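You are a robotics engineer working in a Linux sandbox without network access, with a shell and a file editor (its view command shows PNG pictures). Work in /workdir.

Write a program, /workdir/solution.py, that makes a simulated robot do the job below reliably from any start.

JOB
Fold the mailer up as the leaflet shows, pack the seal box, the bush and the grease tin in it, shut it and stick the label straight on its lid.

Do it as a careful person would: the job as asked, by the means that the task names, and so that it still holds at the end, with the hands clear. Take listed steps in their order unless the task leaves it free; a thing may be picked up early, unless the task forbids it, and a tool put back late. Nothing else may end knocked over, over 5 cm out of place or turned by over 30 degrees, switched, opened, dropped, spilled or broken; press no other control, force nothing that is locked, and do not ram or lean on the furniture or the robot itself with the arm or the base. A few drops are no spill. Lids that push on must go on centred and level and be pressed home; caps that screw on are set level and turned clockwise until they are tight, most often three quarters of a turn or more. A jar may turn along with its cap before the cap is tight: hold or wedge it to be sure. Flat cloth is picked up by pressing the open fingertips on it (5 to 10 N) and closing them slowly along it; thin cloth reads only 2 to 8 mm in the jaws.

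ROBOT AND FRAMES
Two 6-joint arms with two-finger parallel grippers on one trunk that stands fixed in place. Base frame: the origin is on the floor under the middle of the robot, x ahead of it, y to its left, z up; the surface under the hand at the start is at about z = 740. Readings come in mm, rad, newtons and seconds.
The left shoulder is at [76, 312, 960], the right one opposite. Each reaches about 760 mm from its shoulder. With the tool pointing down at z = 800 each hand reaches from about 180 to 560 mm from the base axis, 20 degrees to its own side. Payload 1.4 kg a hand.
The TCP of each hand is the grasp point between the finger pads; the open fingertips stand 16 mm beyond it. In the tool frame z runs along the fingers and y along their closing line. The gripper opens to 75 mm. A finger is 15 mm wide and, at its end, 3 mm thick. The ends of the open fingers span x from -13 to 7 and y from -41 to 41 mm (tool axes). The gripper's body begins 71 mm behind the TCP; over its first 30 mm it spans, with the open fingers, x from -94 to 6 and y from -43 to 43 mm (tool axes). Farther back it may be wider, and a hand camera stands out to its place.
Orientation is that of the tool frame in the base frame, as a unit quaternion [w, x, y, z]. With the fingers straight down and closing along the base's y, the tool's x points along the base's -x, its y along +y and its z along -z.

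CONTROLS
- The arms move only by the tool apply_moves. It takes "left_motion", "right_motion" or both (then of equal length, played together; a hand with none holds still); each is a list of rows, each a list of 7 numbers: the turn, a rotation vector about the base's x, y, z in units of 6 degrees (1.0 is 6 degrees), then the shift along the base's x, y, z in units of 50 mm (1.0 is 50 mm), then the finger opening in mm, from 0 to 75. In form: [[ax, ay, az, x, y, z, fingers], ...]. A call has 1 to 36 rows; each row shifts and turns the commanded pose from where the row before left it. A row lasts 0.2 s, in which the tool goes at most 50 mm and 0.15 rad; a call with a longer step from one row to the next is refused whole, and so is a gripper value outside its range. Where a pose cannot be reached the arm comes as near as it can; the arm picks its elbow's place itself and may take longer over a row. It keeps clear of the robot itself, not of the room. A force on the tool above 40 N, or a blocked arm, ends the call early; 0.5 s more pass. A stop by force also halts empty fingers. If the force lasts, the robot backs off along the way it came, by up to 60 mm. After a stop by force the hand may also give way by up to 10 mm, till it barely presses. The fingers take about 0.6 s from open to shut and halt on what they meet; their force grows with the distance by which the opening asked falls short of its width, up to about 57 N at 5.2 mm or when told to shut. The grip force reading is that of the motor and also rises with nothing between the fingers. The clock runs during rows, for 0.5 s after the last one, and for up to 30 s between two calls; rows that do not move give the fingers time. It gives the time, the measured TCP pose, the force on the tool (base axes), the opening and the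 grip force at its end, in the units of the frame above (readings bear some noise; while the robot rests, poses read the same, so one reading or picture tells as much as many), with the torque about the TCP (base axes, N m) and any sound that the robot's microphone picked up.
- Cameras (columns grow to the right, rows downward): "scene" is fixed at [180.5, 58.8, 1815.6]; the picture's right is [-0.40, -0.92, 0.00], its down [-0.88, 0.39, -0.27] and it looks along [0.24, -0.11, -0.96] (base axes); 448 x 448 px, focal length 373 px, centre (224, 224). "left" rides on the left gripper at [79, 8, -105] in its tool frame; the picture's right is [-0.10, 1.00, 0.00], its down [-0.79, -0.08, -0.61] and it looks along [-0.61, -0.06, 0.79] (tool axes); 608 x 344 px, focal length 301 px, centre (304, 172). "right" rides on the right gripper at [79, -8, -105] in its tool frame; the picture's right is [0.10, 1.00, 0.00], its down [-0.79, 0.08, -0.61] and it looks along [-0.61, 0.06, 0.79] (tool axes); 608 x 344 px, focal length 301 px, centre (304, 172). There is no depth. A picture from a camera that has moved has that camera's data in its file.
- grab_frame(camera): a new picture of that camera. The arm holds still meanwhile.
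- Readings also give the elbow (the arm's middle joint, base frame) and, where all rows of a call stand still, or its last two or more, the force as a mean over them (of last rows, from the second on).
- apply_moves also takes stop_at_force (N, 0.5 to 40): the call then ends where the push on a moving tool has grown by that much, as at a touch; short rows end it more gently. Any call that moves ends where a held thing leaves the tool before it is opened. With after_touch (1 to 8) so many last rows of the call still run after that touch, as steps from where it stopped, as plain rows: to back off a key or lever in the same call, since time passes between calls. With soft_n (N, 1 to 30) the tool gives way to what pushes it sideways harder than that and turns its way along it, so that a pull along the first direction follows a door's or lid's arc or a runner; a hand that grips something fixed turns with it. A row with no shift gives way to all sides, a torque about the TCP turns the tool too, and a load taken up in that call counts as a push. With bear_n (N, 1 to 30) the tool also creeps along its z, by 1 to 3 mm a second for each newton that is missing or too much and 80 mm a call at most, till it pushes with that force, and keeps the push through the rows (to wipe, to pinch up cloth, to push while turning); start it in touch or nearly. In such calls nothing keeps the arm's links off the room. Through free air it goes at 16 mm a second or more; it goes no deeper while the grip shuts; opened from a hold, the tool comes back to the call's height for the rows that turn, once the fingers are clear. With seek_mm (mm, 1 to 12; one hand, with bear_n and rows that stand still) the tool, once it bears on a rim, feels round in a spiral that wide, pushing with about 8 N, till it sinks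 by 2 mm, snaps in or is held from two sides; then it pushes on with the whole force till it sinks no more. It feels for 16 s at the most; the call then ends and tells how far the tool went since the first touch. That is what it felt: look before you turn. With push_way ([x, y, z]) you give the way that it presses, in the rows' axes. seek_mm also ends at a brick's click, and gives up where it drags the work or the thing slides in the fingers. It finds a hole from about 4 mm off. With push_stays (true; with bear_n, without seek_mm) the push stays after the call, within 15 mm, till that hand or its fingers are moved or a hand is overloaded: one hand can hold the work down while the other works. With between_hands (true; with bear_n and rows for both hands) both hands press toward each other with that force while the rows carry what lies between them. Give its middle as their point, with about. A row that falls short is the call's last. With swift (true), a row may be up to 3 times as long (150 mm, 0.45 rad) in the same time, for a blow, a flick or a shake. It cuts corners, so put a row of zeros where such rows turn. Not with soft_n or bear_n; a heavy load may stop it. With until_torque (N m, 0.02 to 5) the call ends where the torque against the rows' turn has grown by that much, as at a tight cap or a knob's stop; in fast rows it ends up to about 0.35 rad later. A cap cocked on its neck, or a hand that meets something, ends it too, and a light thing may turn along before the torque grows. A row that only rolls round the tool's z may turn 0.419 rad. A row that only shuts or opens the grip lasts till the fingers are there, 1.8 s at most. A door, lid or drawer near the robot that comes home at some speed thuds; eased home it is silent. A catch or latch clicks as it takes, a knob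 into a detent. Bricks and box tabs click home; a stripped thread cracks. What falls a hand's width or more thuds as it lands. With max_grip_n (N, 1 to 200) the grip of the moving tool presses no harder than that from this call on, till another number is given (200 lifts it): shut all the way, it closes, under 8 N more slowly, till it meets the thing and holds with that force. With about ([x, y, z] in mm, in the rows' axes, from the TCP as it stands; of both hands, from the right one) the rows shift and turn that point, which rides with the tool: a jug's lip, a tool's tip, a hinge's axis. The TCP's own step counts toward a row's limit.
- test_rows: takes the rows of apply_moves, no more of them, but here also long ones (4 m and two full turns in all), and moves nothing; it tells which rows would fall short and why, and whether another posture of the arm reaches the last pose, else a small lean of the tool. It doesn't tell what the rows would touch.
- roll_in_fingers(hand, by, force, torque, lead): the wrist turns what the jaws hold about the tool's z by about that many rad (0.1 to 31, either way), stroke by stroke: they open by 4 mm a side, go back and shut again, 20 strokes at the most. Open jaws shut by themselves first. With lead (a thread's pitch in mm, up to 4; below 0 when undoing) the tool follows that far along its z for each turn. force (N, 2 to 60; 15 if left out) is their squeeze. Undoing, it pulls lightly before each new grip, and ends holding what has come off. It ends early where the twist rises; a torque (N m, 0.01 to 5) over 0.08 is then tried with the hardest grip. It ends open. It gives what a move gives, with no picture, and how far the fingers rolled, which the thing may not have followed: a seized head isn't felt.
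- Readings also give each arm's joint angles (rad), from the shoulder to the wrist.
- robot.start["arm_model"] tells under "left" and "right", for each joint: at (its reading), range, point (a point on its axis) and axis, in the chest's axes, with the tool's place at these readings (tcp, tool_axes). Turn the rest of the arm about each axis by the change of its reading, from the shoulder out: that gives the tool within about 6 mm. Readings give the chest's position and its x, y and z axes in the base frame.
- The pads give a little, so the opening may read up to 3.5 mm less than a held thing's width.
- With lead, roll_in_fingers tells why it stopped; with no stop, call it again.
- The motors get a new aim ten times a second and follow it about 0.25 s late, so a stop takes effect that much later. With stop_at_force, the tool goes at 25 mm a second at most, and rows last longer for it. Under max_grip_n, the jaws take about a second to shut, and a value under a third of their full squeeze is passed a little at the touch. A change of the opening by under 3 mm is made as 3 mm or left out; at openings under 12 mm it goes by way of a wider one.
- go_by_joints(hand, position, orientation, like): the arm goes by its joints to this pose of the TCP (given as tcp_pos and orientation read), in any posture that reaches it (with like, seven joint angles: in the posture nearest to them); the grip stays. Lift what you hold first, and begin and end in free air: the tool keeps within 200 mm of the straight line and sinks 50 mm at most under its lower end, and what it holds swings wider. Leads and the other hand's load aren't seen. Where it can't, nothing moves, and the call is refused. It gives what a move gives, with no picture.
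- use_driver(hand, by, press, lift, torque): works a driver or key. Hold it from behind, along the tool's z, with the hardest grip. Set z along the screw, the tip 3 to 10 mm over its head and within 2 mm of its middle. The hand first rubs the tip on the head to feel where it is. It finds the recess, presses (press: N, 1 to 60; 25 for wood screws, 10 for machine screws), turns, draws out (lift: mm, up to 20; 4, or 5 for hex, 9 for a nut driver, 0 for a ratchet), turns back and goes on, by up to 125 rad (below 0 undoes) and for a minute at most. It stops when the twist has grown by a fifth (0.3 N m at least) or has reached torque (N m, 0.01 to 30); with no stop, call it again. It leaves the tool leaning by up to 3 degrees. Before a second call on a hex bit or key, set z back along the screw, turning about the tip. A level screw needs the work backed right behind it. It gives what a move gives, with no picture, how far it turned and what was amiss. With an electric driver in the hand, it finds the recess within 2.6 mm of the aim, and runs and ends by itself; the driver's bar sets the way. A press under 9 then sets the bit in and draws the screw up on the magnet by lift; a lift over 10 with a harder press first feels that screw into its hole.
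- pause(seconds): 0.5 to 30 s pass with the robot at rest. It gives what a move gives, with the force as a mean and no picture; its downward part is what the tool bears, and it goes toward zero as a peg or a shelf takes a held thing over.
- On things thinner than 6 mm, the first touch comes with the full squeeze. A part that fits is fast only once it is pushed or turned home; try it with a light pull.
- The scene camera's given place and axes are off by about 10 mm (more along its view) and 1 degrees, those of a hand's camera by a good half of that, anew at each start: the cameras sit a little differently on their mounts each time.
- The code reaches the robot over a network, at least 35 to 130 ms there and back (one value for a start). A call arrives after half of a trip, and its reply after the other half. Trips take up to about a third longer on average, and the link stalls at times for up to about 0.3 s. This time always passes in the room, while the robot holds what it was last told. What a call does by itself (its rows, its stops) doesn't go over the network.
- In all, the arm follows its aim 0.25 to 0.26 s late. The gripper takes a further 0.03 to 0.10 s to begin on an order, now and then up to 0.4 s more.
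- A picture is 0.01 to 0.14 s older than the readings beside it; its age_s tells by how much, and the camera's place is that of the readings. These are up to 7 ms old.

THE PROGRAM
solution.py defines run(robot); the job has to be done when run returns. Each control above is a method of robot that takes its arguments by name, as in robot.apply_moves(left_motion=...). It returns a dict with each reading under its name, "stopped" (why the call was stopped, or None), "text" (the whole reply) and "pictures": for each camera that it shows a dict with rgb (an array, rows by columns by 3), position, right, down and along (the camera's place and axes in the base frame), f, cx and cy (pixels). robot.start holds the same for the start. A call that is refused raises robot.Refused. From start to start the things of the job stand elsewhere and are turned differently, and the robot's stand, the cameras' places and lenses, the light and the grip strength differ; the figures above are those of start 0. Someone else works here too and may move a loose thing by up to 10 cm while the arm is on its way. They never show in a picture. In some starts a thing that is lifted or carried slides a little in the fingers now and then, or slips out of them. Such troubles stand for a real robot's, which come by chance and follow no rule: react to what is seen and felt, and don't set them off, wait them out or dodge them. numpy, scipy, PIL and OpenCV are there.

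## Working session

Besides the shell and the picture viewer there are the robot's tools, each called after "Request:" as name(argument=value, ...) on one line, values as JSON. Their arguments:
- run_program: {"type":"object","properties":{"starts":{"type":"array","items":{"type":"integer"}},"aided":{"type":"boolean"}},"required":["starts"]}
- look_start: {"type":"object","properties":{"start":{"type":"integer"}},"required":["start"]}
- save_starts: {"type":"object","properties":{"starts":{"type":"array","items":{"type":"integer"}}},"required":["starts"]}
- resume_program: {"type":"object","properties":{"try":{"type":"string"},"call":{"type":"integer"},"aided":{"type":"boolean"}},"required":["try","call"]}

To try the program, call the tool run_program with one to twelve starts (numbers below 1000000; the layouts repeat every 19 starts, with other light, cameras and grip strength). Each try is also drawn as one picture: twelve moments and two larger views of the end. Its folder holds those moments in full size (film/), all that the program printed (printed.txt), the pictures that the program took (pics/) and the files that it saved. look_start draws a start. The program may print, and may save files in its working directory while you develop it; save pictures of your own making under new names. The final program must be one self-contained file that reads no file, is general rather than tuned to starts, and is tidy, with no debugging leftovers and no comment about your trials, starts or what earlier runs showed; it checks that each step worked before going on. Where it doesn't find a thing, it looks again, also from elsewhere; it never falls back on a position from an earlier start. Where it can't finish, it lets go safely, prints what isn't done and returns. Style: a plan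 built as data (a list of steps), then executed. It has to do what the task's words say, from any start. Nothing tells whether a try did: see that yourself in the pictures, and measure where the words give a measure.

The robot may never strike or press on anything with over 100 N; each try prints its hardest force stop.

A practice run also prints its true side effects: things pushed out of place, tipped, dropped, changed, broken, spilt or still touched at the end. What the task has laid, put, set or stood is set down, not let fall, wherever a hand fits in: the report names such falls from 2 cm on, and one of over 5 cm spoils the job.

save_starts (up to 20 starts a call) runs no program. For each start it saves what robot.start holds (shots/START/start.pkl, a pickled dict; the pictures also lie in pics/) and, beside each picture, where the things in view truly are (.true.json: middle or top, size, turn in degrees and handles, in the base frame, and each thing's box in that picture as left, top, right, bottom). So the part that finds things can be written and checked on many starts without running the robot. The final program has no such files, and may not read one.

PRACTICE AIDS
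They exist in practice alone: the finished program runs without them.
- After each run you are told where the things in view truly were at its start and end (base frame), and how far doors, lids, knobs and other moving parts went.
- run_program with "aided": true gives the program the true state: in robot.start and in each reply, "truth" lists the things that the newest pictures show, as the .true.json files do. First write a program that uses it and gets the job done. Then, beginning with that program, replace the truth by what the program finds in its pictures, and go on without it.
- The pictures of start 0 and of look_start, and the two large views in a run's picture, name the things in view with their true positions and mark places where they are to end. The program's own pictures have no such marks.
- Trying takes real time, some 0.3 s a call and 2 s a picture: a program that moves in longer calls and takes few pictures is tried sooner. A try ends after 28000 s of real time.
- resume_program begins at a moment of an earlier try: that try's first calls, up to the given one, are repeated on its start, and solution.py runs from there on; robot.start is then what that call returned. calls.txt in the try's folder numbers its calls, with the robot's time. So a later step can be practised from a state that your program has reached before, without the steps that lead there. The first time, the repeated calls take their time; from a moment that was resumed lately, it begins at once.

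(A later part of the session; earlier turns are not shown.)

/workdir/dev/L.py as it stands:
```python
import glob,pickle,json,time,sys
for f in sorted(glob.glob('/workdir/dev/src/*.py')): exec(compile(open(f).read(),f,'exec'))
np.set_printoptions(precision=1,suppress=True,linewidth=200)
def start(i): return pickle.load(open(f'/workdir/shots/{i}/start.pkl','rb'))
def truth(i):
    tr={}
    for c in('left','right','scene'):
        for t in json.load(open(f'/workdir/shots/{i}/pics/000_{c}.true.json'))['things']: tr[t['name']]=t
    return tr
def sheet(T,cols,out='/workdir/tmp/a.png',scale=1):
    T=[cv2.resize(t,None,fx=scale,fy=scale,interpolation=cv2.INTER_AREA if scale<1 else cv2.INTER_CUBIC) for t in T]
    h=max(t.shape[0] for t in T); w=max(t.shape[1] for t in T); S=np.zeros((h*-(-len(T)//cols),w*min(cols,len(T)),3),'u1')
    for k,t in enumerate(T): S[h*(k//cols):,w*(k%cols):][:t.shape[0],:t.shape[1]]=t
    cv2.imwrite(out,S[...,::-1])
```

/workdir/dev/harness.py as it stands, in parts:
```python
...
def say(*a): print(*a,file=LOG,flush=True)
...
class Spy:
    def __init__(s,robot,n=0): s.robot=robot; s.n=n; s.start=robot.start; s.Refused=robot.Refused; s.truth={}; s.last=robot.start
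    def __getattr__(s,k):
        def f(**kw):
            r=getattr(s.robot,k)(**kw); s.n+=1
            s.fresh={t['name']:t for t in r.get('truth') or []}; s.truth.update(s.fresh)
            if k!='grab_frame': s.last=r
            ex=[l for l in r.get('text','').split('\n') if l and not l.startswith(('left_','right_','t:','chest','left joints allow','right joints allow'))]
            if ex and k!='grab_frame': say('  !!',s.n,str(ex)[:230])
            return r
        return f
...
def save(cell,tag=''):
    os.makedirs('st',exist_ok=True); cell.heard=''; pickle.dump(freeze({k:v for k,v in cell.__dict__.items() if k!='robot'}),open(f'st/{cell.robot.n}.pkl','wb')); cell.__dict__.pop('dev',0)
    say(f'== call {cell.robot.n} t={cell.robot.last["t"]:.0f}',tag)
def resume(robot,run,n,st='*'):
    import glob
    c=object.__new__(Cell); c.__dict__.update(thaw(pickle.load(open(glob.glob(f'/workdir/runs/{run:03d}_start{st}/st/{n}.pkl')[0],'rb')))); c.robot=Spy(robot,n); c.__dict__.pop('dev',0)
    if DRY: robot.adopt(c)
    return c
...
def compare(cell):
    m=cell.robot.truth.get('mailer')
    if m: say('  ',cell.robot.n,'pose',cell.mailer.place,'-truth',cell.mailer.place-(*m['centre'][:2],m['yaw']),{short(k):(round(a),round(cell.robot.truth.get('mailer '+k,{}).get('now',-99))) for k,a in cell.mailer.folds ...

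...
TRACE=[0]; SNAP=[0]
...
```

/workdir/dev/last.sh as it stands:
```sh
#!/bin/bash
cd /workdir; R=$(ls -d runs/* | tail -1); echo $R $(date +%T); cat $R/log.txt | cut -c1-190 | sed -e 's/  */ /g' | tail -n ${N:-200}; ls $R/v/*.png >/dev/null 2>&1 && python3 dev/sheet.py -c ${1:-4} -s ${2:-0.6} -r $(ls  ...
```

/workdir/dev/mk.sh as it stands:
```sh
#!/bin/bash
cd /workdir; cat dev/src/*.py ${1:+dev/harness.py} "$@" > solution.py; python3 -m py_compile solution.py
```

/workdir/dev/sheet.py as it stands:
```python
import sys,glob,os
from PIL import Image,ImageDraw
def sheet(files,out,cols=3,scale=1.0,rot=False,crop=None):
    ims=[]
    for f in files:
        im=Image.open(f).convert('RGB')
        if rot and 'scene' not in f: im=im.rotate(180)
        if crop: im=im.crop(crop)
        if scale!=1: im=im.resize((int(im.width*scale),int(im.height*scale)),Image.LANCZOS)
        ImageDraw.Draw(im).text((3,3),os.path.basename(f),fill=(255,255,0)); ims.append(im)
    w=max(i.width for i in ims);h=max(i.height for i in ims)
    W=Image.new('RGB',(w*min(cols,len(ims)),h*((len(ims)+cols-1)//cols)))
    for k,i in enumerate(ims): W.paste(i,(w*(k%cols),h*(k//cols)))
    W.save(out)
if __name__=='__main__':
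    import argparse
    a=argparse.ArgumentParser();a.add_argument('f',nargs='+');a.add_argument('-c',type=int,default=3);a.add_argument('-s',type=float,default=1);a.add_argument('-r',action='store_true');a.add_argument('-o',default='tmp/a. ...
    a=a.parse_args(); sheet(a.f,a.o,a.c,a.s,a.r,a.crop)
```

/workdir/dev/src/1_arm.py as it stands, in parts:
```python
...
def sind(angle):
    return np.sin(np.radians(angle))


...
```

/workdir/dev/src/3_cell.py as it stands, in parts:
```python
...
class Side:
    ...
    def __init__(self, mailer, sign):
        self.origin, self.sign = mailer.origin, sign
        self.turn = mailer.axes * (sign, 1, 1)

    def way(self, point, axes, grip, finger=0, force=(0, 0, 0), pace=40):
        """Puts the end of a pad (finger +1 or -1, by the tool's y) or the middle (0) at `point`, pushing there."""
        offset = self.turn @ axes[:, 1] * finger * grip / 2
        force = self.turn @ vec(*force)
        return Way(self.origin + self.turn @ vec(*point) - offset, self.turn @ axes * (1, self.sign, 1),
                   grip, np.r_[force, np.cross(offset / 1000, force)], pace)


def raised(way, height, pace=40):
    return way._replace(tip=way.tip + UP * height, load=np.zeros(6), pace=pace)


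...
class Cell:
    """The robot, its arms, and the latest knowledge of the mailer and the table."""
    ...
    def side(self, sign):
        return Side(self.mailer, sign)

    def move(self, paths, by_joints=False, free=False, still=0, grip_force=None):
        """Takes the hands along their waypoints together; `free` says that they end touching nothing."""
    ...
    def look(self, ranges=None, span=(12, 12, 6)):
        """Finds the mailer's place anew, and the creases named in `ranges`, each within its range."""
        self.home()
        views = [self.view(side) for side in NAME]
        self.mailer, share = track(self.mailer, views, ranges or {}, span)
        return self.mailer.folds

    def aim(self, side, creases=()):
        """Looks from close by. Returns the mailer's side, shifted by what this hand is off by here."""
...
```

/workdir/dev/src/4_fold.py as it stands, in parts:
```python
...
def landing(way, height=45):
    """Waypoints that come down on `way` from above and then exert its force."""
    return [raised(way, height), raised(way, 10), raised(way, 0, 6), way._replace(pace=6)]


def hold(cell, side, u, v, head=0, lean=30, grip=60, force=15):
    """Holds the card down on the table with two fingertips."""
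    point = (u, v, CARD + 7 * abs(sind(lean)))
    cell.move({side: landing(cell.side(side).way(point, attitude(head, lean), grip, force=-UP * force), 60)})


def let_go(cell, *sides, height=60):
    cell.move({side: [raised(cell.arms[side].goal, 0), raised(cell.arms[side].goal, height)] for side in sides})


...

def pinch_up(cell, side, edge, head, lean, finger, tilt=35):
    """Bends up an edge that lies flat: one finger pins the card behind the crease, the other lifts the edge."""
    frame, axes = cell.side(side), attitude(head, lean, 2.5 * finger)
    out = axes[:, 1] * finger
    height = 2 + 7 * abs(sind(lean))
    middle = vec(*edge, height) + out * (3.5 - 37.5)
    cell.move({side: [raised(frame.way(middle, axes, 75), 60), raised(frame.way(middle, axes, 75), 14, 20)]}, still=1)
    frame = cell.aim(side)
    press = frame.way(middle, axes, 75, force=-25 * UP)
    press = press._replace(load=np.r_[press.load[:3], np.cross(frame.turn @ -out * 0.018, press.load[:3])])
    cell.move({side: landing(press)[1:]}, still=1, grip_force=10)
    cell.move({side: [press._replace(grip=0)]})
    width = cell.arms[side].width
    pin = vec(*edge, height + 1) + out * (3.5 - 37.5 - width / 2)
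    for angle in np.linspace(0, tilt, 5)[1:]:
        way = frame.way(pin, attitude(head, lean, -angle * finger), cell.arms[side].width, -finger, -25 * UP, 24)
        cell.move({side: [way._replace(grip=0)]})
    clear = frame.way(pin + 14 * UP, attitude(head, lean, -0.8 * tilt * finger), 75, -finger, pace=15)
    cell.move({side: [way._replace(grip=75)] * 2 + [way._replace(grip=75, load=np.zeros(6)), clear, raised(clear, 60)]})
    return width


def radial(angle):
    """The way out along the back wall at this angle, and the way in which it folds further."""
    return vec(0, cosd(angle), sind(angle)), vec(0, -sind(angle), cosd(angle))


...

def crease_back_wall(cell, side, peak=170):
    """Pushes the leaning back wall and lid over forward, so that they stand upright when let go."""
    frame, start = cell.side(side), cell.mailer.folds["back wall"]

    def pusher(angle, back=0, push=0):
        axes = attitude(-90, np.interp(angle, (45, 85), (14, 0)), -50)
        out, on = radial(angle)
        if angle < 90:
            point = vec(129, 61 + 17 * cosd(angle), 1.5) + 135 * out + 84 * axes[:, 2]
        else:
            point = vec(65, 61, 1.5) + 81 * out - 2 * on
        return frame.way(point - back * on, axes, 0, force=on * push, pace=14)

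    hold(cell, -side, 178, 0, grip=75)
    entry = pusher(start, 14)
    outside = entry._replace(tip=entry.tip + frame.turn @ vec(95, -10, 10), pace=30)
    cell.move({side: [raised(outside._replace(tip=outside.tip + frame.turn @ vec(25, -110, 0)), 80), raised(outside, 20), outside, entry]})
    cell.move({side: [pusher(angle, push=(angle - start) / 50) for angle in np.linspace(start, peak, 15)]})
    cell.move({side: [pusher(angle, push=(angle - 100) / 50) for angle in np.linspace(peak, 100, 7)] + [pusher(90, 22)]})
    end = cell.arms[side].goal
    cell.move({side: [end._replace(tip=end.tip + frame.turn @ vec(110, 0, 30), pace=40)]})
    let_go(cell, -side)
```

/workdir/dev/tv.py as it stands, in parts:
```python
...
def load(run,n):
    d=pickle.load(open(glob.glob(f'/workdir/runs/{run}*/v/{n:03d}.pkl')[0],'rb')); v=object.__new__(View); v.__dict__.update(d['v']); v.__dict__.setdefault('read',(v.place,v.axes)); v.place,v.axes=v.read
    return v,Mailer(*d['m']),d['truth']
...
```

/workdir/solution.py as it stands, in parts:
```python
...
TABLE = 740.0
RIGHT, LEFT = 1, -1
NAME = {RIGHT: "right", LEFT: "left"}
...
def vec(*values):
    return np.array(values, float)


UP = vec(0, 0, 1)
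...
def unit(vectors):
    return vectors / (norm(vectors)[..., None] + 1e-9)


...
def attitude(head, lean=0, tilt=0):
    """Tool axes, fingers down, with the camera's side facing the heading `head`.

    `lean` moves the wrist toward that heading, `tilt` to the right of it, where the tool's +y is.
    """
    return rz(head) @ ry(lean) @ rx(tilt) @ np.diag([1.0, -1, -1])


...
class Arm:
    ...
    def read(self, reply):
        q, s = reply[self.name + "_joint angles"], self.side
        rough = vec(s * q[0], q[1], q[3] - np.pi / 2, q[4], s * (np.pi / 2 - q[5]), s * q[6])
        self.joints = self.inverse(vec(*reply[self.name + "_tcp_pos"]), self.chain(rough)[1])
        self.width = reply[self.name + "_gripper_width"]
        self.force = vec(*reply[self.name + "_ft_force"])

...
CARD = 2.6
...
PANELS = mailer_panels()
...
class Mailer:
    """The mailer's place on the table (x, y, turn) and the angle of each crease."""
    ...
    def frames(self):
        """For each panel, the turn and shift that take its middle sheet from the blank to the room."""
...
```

```bash
cd /workdir; python3 - <<'E'
p='dev/src/3_cell.py'; s=open(p).read()
s=s.replace('''        self.turn = mailer.axes * (sign, 1, 1)
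''','''        self.turn = mailer.axes * (sign, 1, 1)
        self.folds = {name.replace(NAME[sign] + " ", ""): angle for name, angle in mailer.folds.items()}

    def spot(self, panel, u, v, folds=()):
        """Where a point of the blank is with these creases changed, and the way that its inner face looks."""
        folds = {**self.folds, **dict(folds)}
        axes, shifts = Mailer((0, 0, 0), {name: folds.get(name.replace("right ", ""), 0) for name in PANELS}).frames()
        number = list(PANELS).index(panel if panel in PANELS else "right " + panel)
        return axes[number] @ vec(u, v, 0) + shifts[number] - UP * TABLE, axes[number][:, 2]
''')
open(p,'w').write(s)
p='dev/src/4_fold.py'; s=open(p).read()
s=s.replace("def crease_back_wall(cell, side, peak=170)","def crease_back_wall(cell, side, peak=146)")
s=s.replace("push=(angle - start) / 50) for angle in np.linspace(start, peak, 15)","push=(angle - start) / 40) for angle in np.linspace(start, peak, 13)")
s=s.replace("[pusher(angle, push=(angle - 100) / 50) for angle in np.linspace(peak, 100, 7)] + [pusher(90, 22)]","[pusher(angle) for angle in np.linspace(peak - 8, 75, 7)] + [pusher(68, 14)]")
s+='''def blend(angle, table):
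    """The tool's attitude at this angle, from rows of angle, head, lean and tilt."""
    angles, *columns = zip(*table)
    return attitude(*(np.interp(angle, angles, column) for column in columns))


def behind(point, inward, axes, gap=0):
    """Where the shut fingers' end is when it stands `gap` off the card's outer face at `point`."""
    return point - inward * (gap + CARD / 2 + np.abs(inward @ axes[:, :2]) @ (7, 3))


def crease_front_wall(cell, side, peak=148):
    """Hooks the front wall's raised edge and pushes the wall over, so that it stands when let go."""
    frame, start = cell.side(side), cell.mailer.folds["front wall"]
    axes = attitude(0, 8, 27)

    def pusher(angle, gap=0, push=0, bite=0):
        edge, inward = frame.spot("front wall", 50, -112.5, {"front wall": angle})
        out = unit(edge - frame.spot("front wall", 50, -54)[0])
        if angle < 70:
            point = edge - inward * CARD / 2 + 8 * axes[:, 2] + (4.5 + gap) * axes[:, 1]
        else:
            point = behind(edge - 11 * out, inward, axes, gap)
        return frame.way(point * (1, 1, 0) + UP * max(point[2], 2.5), axes, 0, force=inward * push - out * bite, pace=12)

    hold(cell, -side, 64, 25, lean=35, grip=36, force=18)
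    cell.move({side: [raised(pusher(start, 10), 70), raised(pusher(start, 10), 15), pusher(start, 10), pusher(start, bite=3)]})
    cell.move({side: [pusher(angle, 0, (angle - start) / 35, np.interp(angle, (50, 90), (3, 0.5)))
                      for angle in np.linspace(start, peak, 15)]})
    clear = pusher(72, 10)
    cell.move({side: [pusher(angle) for angle in np.linspace(peak - 8, 75, 6)] + [clear, raised(clear, 60)]})
    let_go(cell, -side)


EAR_SWEEPS = {"back ear": (1, [(0, -75, 10, -44), (45, -90, 20, -38), (90, -90, 25, -20), (130, -45, 22, 10), (165, -15, 10, 20)]),
              "front ear": (-1, [(0, 0, 25, 25), (90, 0, 32, 8), (165, 0, 25, -5)])}


def crease_ear(cell, side, ear, peak=172):
    """Pushes an ear round until it nearly lies against its wall, so that it stays square when let go."""
    frame, (end, attitudes) = cell.side(side), EAR_SWEEPS[ear]
    start = frame.folds[ear]

    def pusher(angle, gap=0, push=0):
        axes = blend(angle, attitudes)
        point, inward = frame.spot(ear, 123, 82 * end, {ear: angle})
        return frame.way(behind(point, inward, axes, gap), axes, 0, force=inward * push, pace=14)

    hold(cell, -side, 165, 0, grip=60)
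    entry = pusher(start, 9)
    outside = entry._replace(tip=entry.tip + frame.turn @ vec(32, 0, 5), pace=30)
    cell.move({side: [raised(outside._replace(tip=outside.tip + frame.turn @ vec(25, -15 - 15 * end, 0)), 70), outside, entry]})
    cell.move({side: [pusher(angle, push=(angle - start) / 100) for angle in np.linspace(start, peak, 16)]})
    clear = pusher(95, 12)
    cell.move({side: [pusher(angle) for angle in np.linspace(peak - 10, 100, 6)] + [clear, raised(clear._replace(tip=clear.tip + frame.turn @ vec(25, -20 - 10 * end, 0)), 60)]})
    let_go(cell, -side)


'''
open(p,'w').write(s)
p='dev/harness.py'; s=open(p).read()
s=s.replace("cell.robot.truth.get('mailer '+k,{}).get('now',-99)","cell.robot.recent().get('mailer '+k,{}).get('now',-99)").replace("abs(cell.robot.truth.get('mailer '+k,{}).get('now',0))>3","abs(cell.robot.recent().get('mailer '+k,{}).get('now',0))>3")
s=s.replace("    def __getattr__(s,k):","    def recent(s): return {k:t for k,t in s.truth.items() if s.n-t['n']<3}\n    def __getattr__(s,k):").replace("s.fresh={t['name']:t for","s.fresh={t['name']:dict(t,n=s.n) for")
open(p,'w').write(s)
E
cat > dev/x3.py <<'E'
Cell.look=both_look
@guard
def run(robot):
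    c=resume(robot,36,95,5); TRACE[0]=4
    say('w',pinch_up(c,RIGHT,(50,-112.5),0,3,1,25)); f=c.look({'front wall':(4,20)}); save(c,'pinched')
    if f['front wall']<6: return
    crease_front_wall(c,RIGHT); f=c.look({'front wall':(60,88)}); save(c,'front')
    if f['front wall']<62: return
    for s in(RIGHT,LEFT):
        for e in('back ear','front ear'):
            crease_ear(c,s,e); f=c.look({e[:-3]+'wall':(50,90),NAME[s]+' '+e:(60,110)}); save(c,e); TRACE[0]=4*(s==RIGHT)
E
dev/mk.sh dev/x3.py; python3 dev/fake.py 5 2>&1 | cut -c1-220 | grep -v "err \[" | grep -v ==; grep -n "cell.move" solution.py | sed -n '/pusher\|outside/p' | cut -c1-60
```

```text
-- 5
   pinch_up:863/run:1077 {'r table': (-13, '1/16'), 'r finger f': (-3, '1/16')}
w 0.0
   hold:822/crease_front_wall:941 {'l body llw': (3, '9/16')}
   crease_front_wall:942/run:1079 {'r slab': (2, '11/12')}
   crease_front_wall:943/run:1079 {'r slab': (7, '1/15'), 'hands': (6, '15/15')}
   crease_front_wall:946/run:1079 {'hands': (9, '1/11')}
   let_go:826/crease_front_wall:947 {'l body llw': (3, '1/8')}
   crease_ear:968/run:1083 {'r finger rbe': (-3, '4/35'), 'r body rlw': (5, '22/35'), 'r body l': (3, '24/35')}
   crease_ear:970/run:1083 {'r body l': (3, '11/20'), 'r body rlw': (5, '12/20')}
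   crease_ear:968/run:1083 {'r finger rfe': (-2, '2/16')}
   crease_ear:968/run:1083 {'l finger lbe': (-3, '1/35')}
   crease_ear:968/run:1083 {'l finger lfe': (-2, '2/16')}
dry ok
908:    cell.move({side: [raised(outside._replace(tip=outsid
909:    cell.move({side: [pusher(angle, push=(angle - start)
910:    cell.move({side: [pusher(angle) for angle in np.lins
942:    cell.move({side: [raised(pusher(start, 10), 70), rai
943:    cell.move({side: [pusher(angle, 0, (angle - start) /
946:    cell.move({side: [pusher(angle) for angle in np.lins
967:    cell.move({side: [raised(outside._replace(tip=outsid
968:    cell.move({side: [pusher(angle, push=(angle - start)
970:    cell.move({side: [pusher(angle) for angle in np.lins
```

```bash
cd /workdir; python3 - <<'E'
p='dev/src/4_fold.py'; s=open(p).read()
s=s.replace("axes = attitude(0, 8, 27)","axes = attitude(0, 20, 21)").replace('"front wall", 50, -112.5,','"front wall", 62, -112.5,').replace('"front wall", 50, -54)','"front wall", 62, -54)').replace("max(point[2], 2.5)","max(point[2], 5)").replace("hold(cell, -side, 64, 25,","hold(cell, -side, 64, 12,")
s=s.replace("(130, -45, 22, 10), (165, -15, 10, 20)","(130, -50, 32, 14), (165, -15, 14, 26)")
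open(p,'w').write(s)
E
dev/mk.sh dev/x3.py; python3 dev/fake.py 5 2>&1 | cut -c1-220 | grep -v "err \[" | grep -v ==
```

```text
-- 5
   pinch_up:863/run:1077 {'r table': (-13, '1/16'), 'r finger f': (-3, '1/16')}
w 0.0
   crease_ear:968/run:1083 {'r finger rbe': (-3, '4/36')}
   crease_ear:968/run:1083 {'r finger rfe': (-2, '2/16')}
   crease_ear:968/run:1083 {'l finger lbe': (-3, '1/36')}
   crease_ear:968/run:1083 {'l finger lfe': (-2, '2/16')}
dry ok
```

Request:
resume_program(try="036_start5", call=95, aided=true)

```text
start 5: the program ran to its end; ended at 197 s after 13 calls; force stops 0; side effects: none; picture: runs/037_start5/film.png
truly, at the start (base frame, mm): mailer middle [440.0, -51.0, 741.0], turned -91.0 degrees; seal box middle [476.0, 268.0, 748.0], turned -32.0 degrees; mailer inside top [444.0, -51.0, 743.0], turned -91.0 degrees; bush middle [608.0, 206.0, 749.0], turned 171.0 degrees; grease tin middle [608.0, 294.0, 749.0], turned -75.0 degrees; label middle [626.0, -426.0, 815.0], turned -94.0 degrees; mailer front wall middle [357.0, -50.0, 741.0], turned to 0.0 degrees (shut 90.0, open 0.0); mailer right front ear middle [357.0, -161.0, 741.0], turned to -0.0 degrees (shut 90.0, open 0.0); mailer left front ear middle [359.0, 61.0, 741.0], turned to -0.0 degrees (shut 90.0, open 0.0); mailer right outer wall middle [439.0, -171.0, 741.0], turned to -0.0 degrees (shut 90.0, open 0.0); mailer right wall top middle [438.0, -204.0, 741.0], turned to 0.0 degrees (shut 90.0, open 0.0); mailer left outer wall middle [441.0, 70.0, 741.0], turned to -0.0 degrees (shut 90.0, open 0.0); mailer right inner wall middle [438.0, -236.0, 741.0], turned to 0.0 degrees (shut 90.0, open 0.0); mailer left wall top middle [442.0, 103.0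, 741.0], turned to 0.0 degrees (shut 90.0, open 0.0); mailer back wall middle [524.0, -51.0, 741.0], turned to -0.0 degrees (shut 90.0, open 0.0); mailer right back ear middle [521.0, -163.0, 741.0], turned to 0.0 degrees (shut 90.0, open 0.0)
truly, at the end (base frame, mm): mailer middle [396.0, -29.0, 741.0], turned -90.0 degrees; seal box middle [476.0, 268.0, 748.0], turned -32.0 degrees; mailer inside top [400.0, -29.0, 743.0], turned -90.0 degrees; bush middle [608.0, 206.0, 749.0], turned 171.0 degrees; grease tin middle [608.0, 294.0, 749.0], turned -75.0 degrees; label middle [626.0, -426.0, 815.0], turned -94.0 degrees; mailer left lid wing middle [495.0, 71.0, 844.0], turned to 10.8 degrees (shut 90.0, open 0.0); mailer right front ear middle [313.0, -140.0, 742.0], turned to 0.3 degrees (shut 90.0, open 0.0); mailer left front ear middle [315.0, 83.0, 742.0], turned to 0.1 degrees (shut 90.0, open 0.0); mailer right lid wing middle [498.0, -130.0, 843.0], turned to 0.0 degrees (shut 90.0, open 0.0); mailer right wall top middle [395.0, -182.0, 742.0], turned to -0.2 degrees (shut 90.0, open 0.0); mailer left wall top middle [397.0, 124.0, 742.0], turned to 0.0 degrees (shut 90.0, open 0.0); mailer right outer wall middle [396.0, -149.0, 742.0], turned to 0.0 degrees (shut 90.0, open 0.0); mailer left inner wall middle [397.0, 157.0, 742.0], turned to -0.0 degrees (shut 90.0, open 0.0); mailer right inner wall middle [395.0, -215.0, 742.0], turned to 0.2 degrees (shut 90.0, open 0.0); mailer left outer wall middle [397.0, 92.0, 742.0], turned to 0.0 degrees (shut 90.0, open 0.0)
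truly, parts that move: mailer front wall turns from 90 (shut) to 0 (open) degrees: 0 at the start, 0 to 0 on the way, 0 at the end; mailer right front ear turns from 90 (shut) to 0 (open) degrees: -0 at the start, -0 to 0.4 on the way, 0.3 at the end; mailer left front ear turns from 90 (shut) to 0 (open) degrees: -0 at the start, -0 to 0.1 on the way, 0.1 at the end; mailer right outer wall turns from 90 (shut) to 0 (open) degrees: -0 at the start, -0.3 to -0 on the way, 0 at the end; mailer right wall top turns from 90 (shut) to 0 (open) degrees: 0 at the start, -0.2 to 0 on the way, -0.2 at the end; mailer left outer wall turns from 90 (shut) to 0 (open) degrees: -0 at the start, -0 to 0.1 on the way, 0 at the end; mailer right inner wall turns from 90 (shut) to 0 (open) degrees: 0 at the start, 0 to 0.3 on the way, 0.2 at the end; mailer left wall top turns from 90 (shut) to 0 (open) degrees: 0 at the start, 0 to 0 on the way, 0 at the end
```

```bash
cd /workdir; dev/last.sh 3 0.6 9
```

```text
runs/037_start5 22:44:14
 aim r [ 0.1 -0.1 0.6] 0.3
 98 r err [ 5.4 -5.8 -10.1] rot [-0.3 -1.8 0.5] F [-2.4 -2.3 26.9] w 74.5 {'bw': 74}
 99 r err [ 5.6 -6.4 -10.4] rot [-0.3 -1.9 0.5] F [-2.3 -5.5 27.5] w 72.9 {'bw': 74}
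 100 r err [ 4.4 1.9 -9.9] rot [ 1. -1.8 0.9] F [-1.7 1.9 25.6] w 56.6 {'bw': 74}
 101 r err [ 3.6 1.2 -10.6] rot [ 1.1 -1.5 1.1] F [-1.2 0.4 26.4] w 43.3 {'bw': 74}
 102 r err [ 3.1 5.3 -12.7] rot [ 1.1 -0.8 1. ] F [-0.9 1.9 26. ] w 19.1 {'bw': 73}
 103 r err [ 2.2 4.2 -13.2] rot [ 1.2 -0.7 1.5] F [-2. 2.9 25. ] w 0.0 {'bw': 64}
w 72.9
 108 pose [389. -28.6 -90.1] -truth [-7. 0.4 -0.1] {'bw': (64, -99), 'llw': (11, 11)}
== call 108 t=195 pinched
```

```bash
cd /workdir; python3 - <<'E'
p='dev/src/4_fold.py'; s=open(p).read()
a=s.index("def pinch_up("); b=s.index("def radial(")
s=s[:a]+'''def pinch_up(cell, side, edge, head, lean, finger, tilt=35):
    """Bends up an edge that lies flat: one finger pins the card behind the crease, the other lifts the edge."""
    arm, frame, axes = cell.arms[side], cell.side(side), attitude(head, lean, 2.5 * finger)
    out = axes[:, 1] * finger
    middle = vec(*edge, 2 + 7 * abs(sind(lean))) + out * (3.5 - 37.5)
    cell.move({side: [raised(frame.way(middle, axes, 75), 60), raised(frame.way(middle, axes, 75), 14, 20)]}, still=1)
    frame = cell.aim(side)
    press = frame.way(middle, axes, 75, force=-25 * UP)
    press = press._replace(load=np.r_[press.load[:3], np.cross(frame.turn @ -out * 0.018, press.load[:3])])
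    cell.move({side: landing(press)[1:]}, still=1, grip_force=10)
    cell.move({side: [press._replace(grip=0)]})
    pin = middle + UP - out * 35
    for angle in np.linspace(0, tilt, 5):
        way = frame.way(pin, attitude(head, lean, -angle * finger), arm.width, -finger, -25 * UP, 15 if angle else 0.8)
        cell.move({side: [way._replace(grip=0)]})
        if arm.width < 64 - angle / 4:
            break
    clear = frame.way(pin + 14 * UP, attitude(head, lean, -0.8 * angle * finger), 75, -finger, pace=15)
    cell.move({side: [way._replace(grip=75)] * 3 + [way._replace(grip=75, load=np.zeros(6)), clear, raised(clear, 60)]})
    return angle == tilt


'''+s[b:]
open(p,'w').write(s)
E
sed -i "s/    say('w',pinch_up(c,RIGHT,(50,-112.5),0,3,1,25));/    SNAP[0]=1; say('w',pinch_up(c,RIGHT,(50,-112.5),0,3,1,25)); SNAP[0]=0;/" dev/x3.py; dev/mk.sh dev/x3.py; python3 dev/fake.py 5 2>&1 | tail -1
```

```text
dry ok
```

Request:
resume_program(try="036_start5", call=95, aided=true)

```text
start 5: the program ran to its end; ended at 196 s after 15 calls; force stops 0; side effects: none; picture: runs/038_start5/film.png
truly, at the start (base frame, mm): mailer middle [440.0, -51.0, 741.0], turned -91.0 degrees; seal box middle [476.0, 268.0, 748.0], turned -32.0 degrees; mailer inside top [444.0, -51.0, 743.0], turned -91.0 degrees; bush middle [608.0, 206.0, 749.0], turned 171.0 degrees; grease tin middle [608.0, 294.0, 749.0], turned -75.0 degrees; label middle [626.0, -426.0, 815.0], turned -94.0 degrees; mailer front wall middle [357.0, -50.0, 741.0], turned to 0.0 degrees (shut 90.0, open 0.0); mailer right front ear middle [357.0, -161.0, 741.0], turned to -0.0 degrees (shut 90.0, open 0.0); mailer left front ear middle [359.0, 61.0, 741.0], turned to -0.0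 degrees (shut 90.0, open 0.0); mailer right outer wall middle [439.0, -171.0, 741.0], turned to -0.0 degrees (shut 90.0, open 0.0); mailer right wall top middle [438.0, -204.0, 741.0], turned to 0.0 degrees (shut 90.0, open 0.0); mailer left outer wall middle [441.0, 70.0, 741.0], turned to -0.0 degrees (shut 90.0, open 0.0); mailer right inner wall middle [438.0, -236.0, 741.0], turned to 0.0 degrees (shut 90.0, open 0.0); mailer left wall top middle [442.0, 103.0, 741.0], turned to 0.0 degrees (shut 90.0, open 0.0); mailer back wall middle [524.0, -51.0, 741.0], turned to -0.0 degrees (shut 90.0, open 0.0); mailer right back ear middle [521.0, -163.0, 741.0], turned to 0.0 degrees (shut 90.0, open 0.0)
truly, at the end (base frame, mm): mailer middle [395.0, -28.0, 741.0], turned -91.0 degrees; seal box middle [476.0, 268.0, 748.0], turned -32.0 degrees; mailer inside top [399.0, -28.0, 743.0], turned -91.0 degrees; bush middle [608.0, 206.0, 749.0], turned 171.0 degrees; grease tin middle [608.0, 294.0, 749.0], turned -75.0 degrees; label middle [626.0, -426.0, 815.0], turned -94.0 degrees; mailer left lid wing middle [478.0, 71.0, 850.0], turned to 10.8 degrees (shut 90.0, open 0.0); mailer right lid wing middle [478.0, -131.0, 849.0], turned to 0.0 degrees (shut 90.0, open 0.0); mailer left front ear middle [315.0, 85.0, 742.0], turned to 0.1 degrees (shut 90.0, open 0.0); mailer right front ear middle [311.0, -138.0, 742.0], turned to 0.3 degrees (shut 90.0, open 0.0); mailer left wall top middle [398.0, 125.0, 742.0], turned to 0.0 degrees (shut 90.0, open 0.0); mailer right wall top middle [392.0, -182.0, 742.0], turned to -0.2 degrees (shut 90.0, open 0.0); mailer left outer wall middle [398.0, 92.0, 742.0], turned to 0.0 degrees (shut 90.0, open 0.0); mailer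 left inner wall middle [399.0, 157.0, 742.0], turned to -0.0 degrees (shut 90.0, open 0.0); mailer right outer wall middle [393.0, -149.0, 742.0], turned to 0.0 degrees (shut 90.0, open 0.0); mailer right inner wall middle [391.0, -214.0, 742.0], turned to 0.2 degrees (shut 90.0, open 0.0)
truly, parts that move: mailer front wall turns from 90 (shut) to 0 (open) degrees: 0 at the start, 0 to 0 on the way, 0 at the end; mailer right front ear turns from 90 (shut) to 0 (open) degrees: -0 at the start, -0 to 0.3 on the way, 0.3 at the end; mailer left front ear turns from 90 (shut) to 0 (open) degrees: -0 at the start, -0 to 0.1 on the way, 0.1 at the end; mailer right outer wall turns from 90 (shut) to 0 (open) degrees: -0 at the start, -0 to -0 on the way, 0 at the end; mailer right wall top turns from 90 (shut) to 0 (open) degrees: 0 at the start, -0.2 to 0 on the way, -0.2 at the end; mailer left outer wall turns from 90 (shut) to 0 (open) degrees: -0 at the start, -0 to -0 on the way, 0 at the end; mailer right inner wall turns from 90 (shut) to 0 (open) degrees: 0 at the start, 0 to 0.2 on the way, 0.2 at the end; mailer left wall top turns from 90 (shut) to 0 (open) degrees: 0 at the start, 0 to 0 on the way, 0 at the end
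```

```bash
cd /workdir; dev/last.sh 3 0.6 9
```

```text
runs/038_start5 22:45:44
 aim r [-0.4 -0.1 0.3] 0.3
 98 r err [ 6.3 -6. -10.5] rot [-0.1 -2.1 0.4] F [-3.6 -1.9 27.4] w 74.5 {'bw': 74}
 100 r err [ 6.2 -6. -10.2] rot [ 0. -2.2 0.6] F [-1.8 -4.9 26.6] w 73.7 {'bw': 74}
 102 r err [ 6.1 -3.9 -9.9] rot [ 1.3 -2.9 0.6] F [-3.2 -5.7 26.1] w 73.7 {'bw': 74}
 104 r err [ 5.2 4.6 -10. ] rot [ 1.4 -1.7 0.9] F [-1. 0.6 26.3] w 53.8 {'bw': 74}
w False
 110 pose [387.9 -28.6 -91.1] -truth [-7.1 -0.6 -0.1] {'bw': (73, -99), 'llw': (11, 11)}
== call 110 t=194 pinched
```

```bash
cd /workdir; cat > dev/cu.py <<'E'
"""cu.py run n,n,.. [cols] : close-ups around the fingertips"""
exec(open('/workdir/dev/L.py').read())
T=[]
for n in sys.argv[2].split(','):
    im=cv2.imread(glob.glob(f'/workdir/runs/{sys.argv[1]}*/v/{int(n):03d}_*.png')[0])[::-1,::-1,::-1]; T.append(im[120:270,120:490].copy())
sheet(T,int(sys.argv[3]) if len(sys.argv)>3 else 2,scale=1.4)
E
python3 dev/cu.py 038 97,99,101,103,105
```

```text
(no output)
```

View /workdir/tmp/a.png

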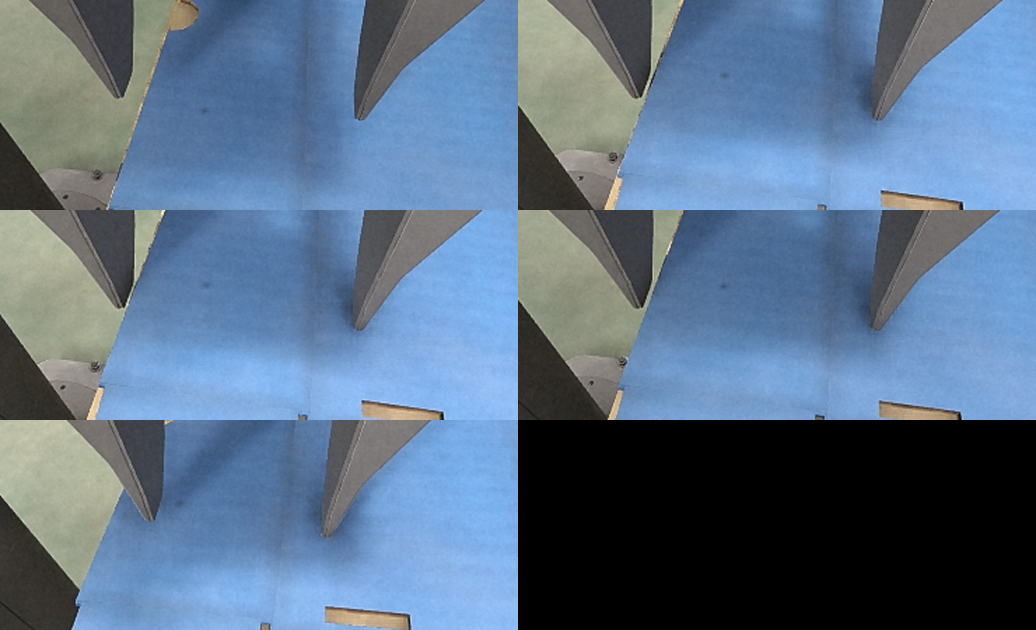

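```bash
cd /workdir; sed -i "s/    SNAP\[0\]=1; say('w'/    slide(c,RIGHT,(420,-20,-90)); c.look(); save(c,'slid'); say('w'/" dev/x3.py; dev/mk.sh dev/x3.py; python3 dev/fake.py 5 2>&1 | cut -c1-220 | grep -v "err \[" | grep -v ==
```

```text
-- 5
   slide:838/run:1077 {'r finger bw': (-1, '5/5'), 'r body tf': (3, '5/5')}
   slide:840/run:1077 {'r finger bw': (-1, '4/4'), 'r body tf': (3, '4/4')}
w False
   crease_ear:968/run:1083 {'r finger rbe': (-3, '4/36')}
   crease_ear:968/run:1083 {'r finger rfe': (-2, '2/16')}
   crease_ear:968/run:1083 {'l finger lbe': (-3, '1/36')}
   crease_ear:968/run:1083 {'l finger lfe': (-2, '2/16')}
dry ok
```

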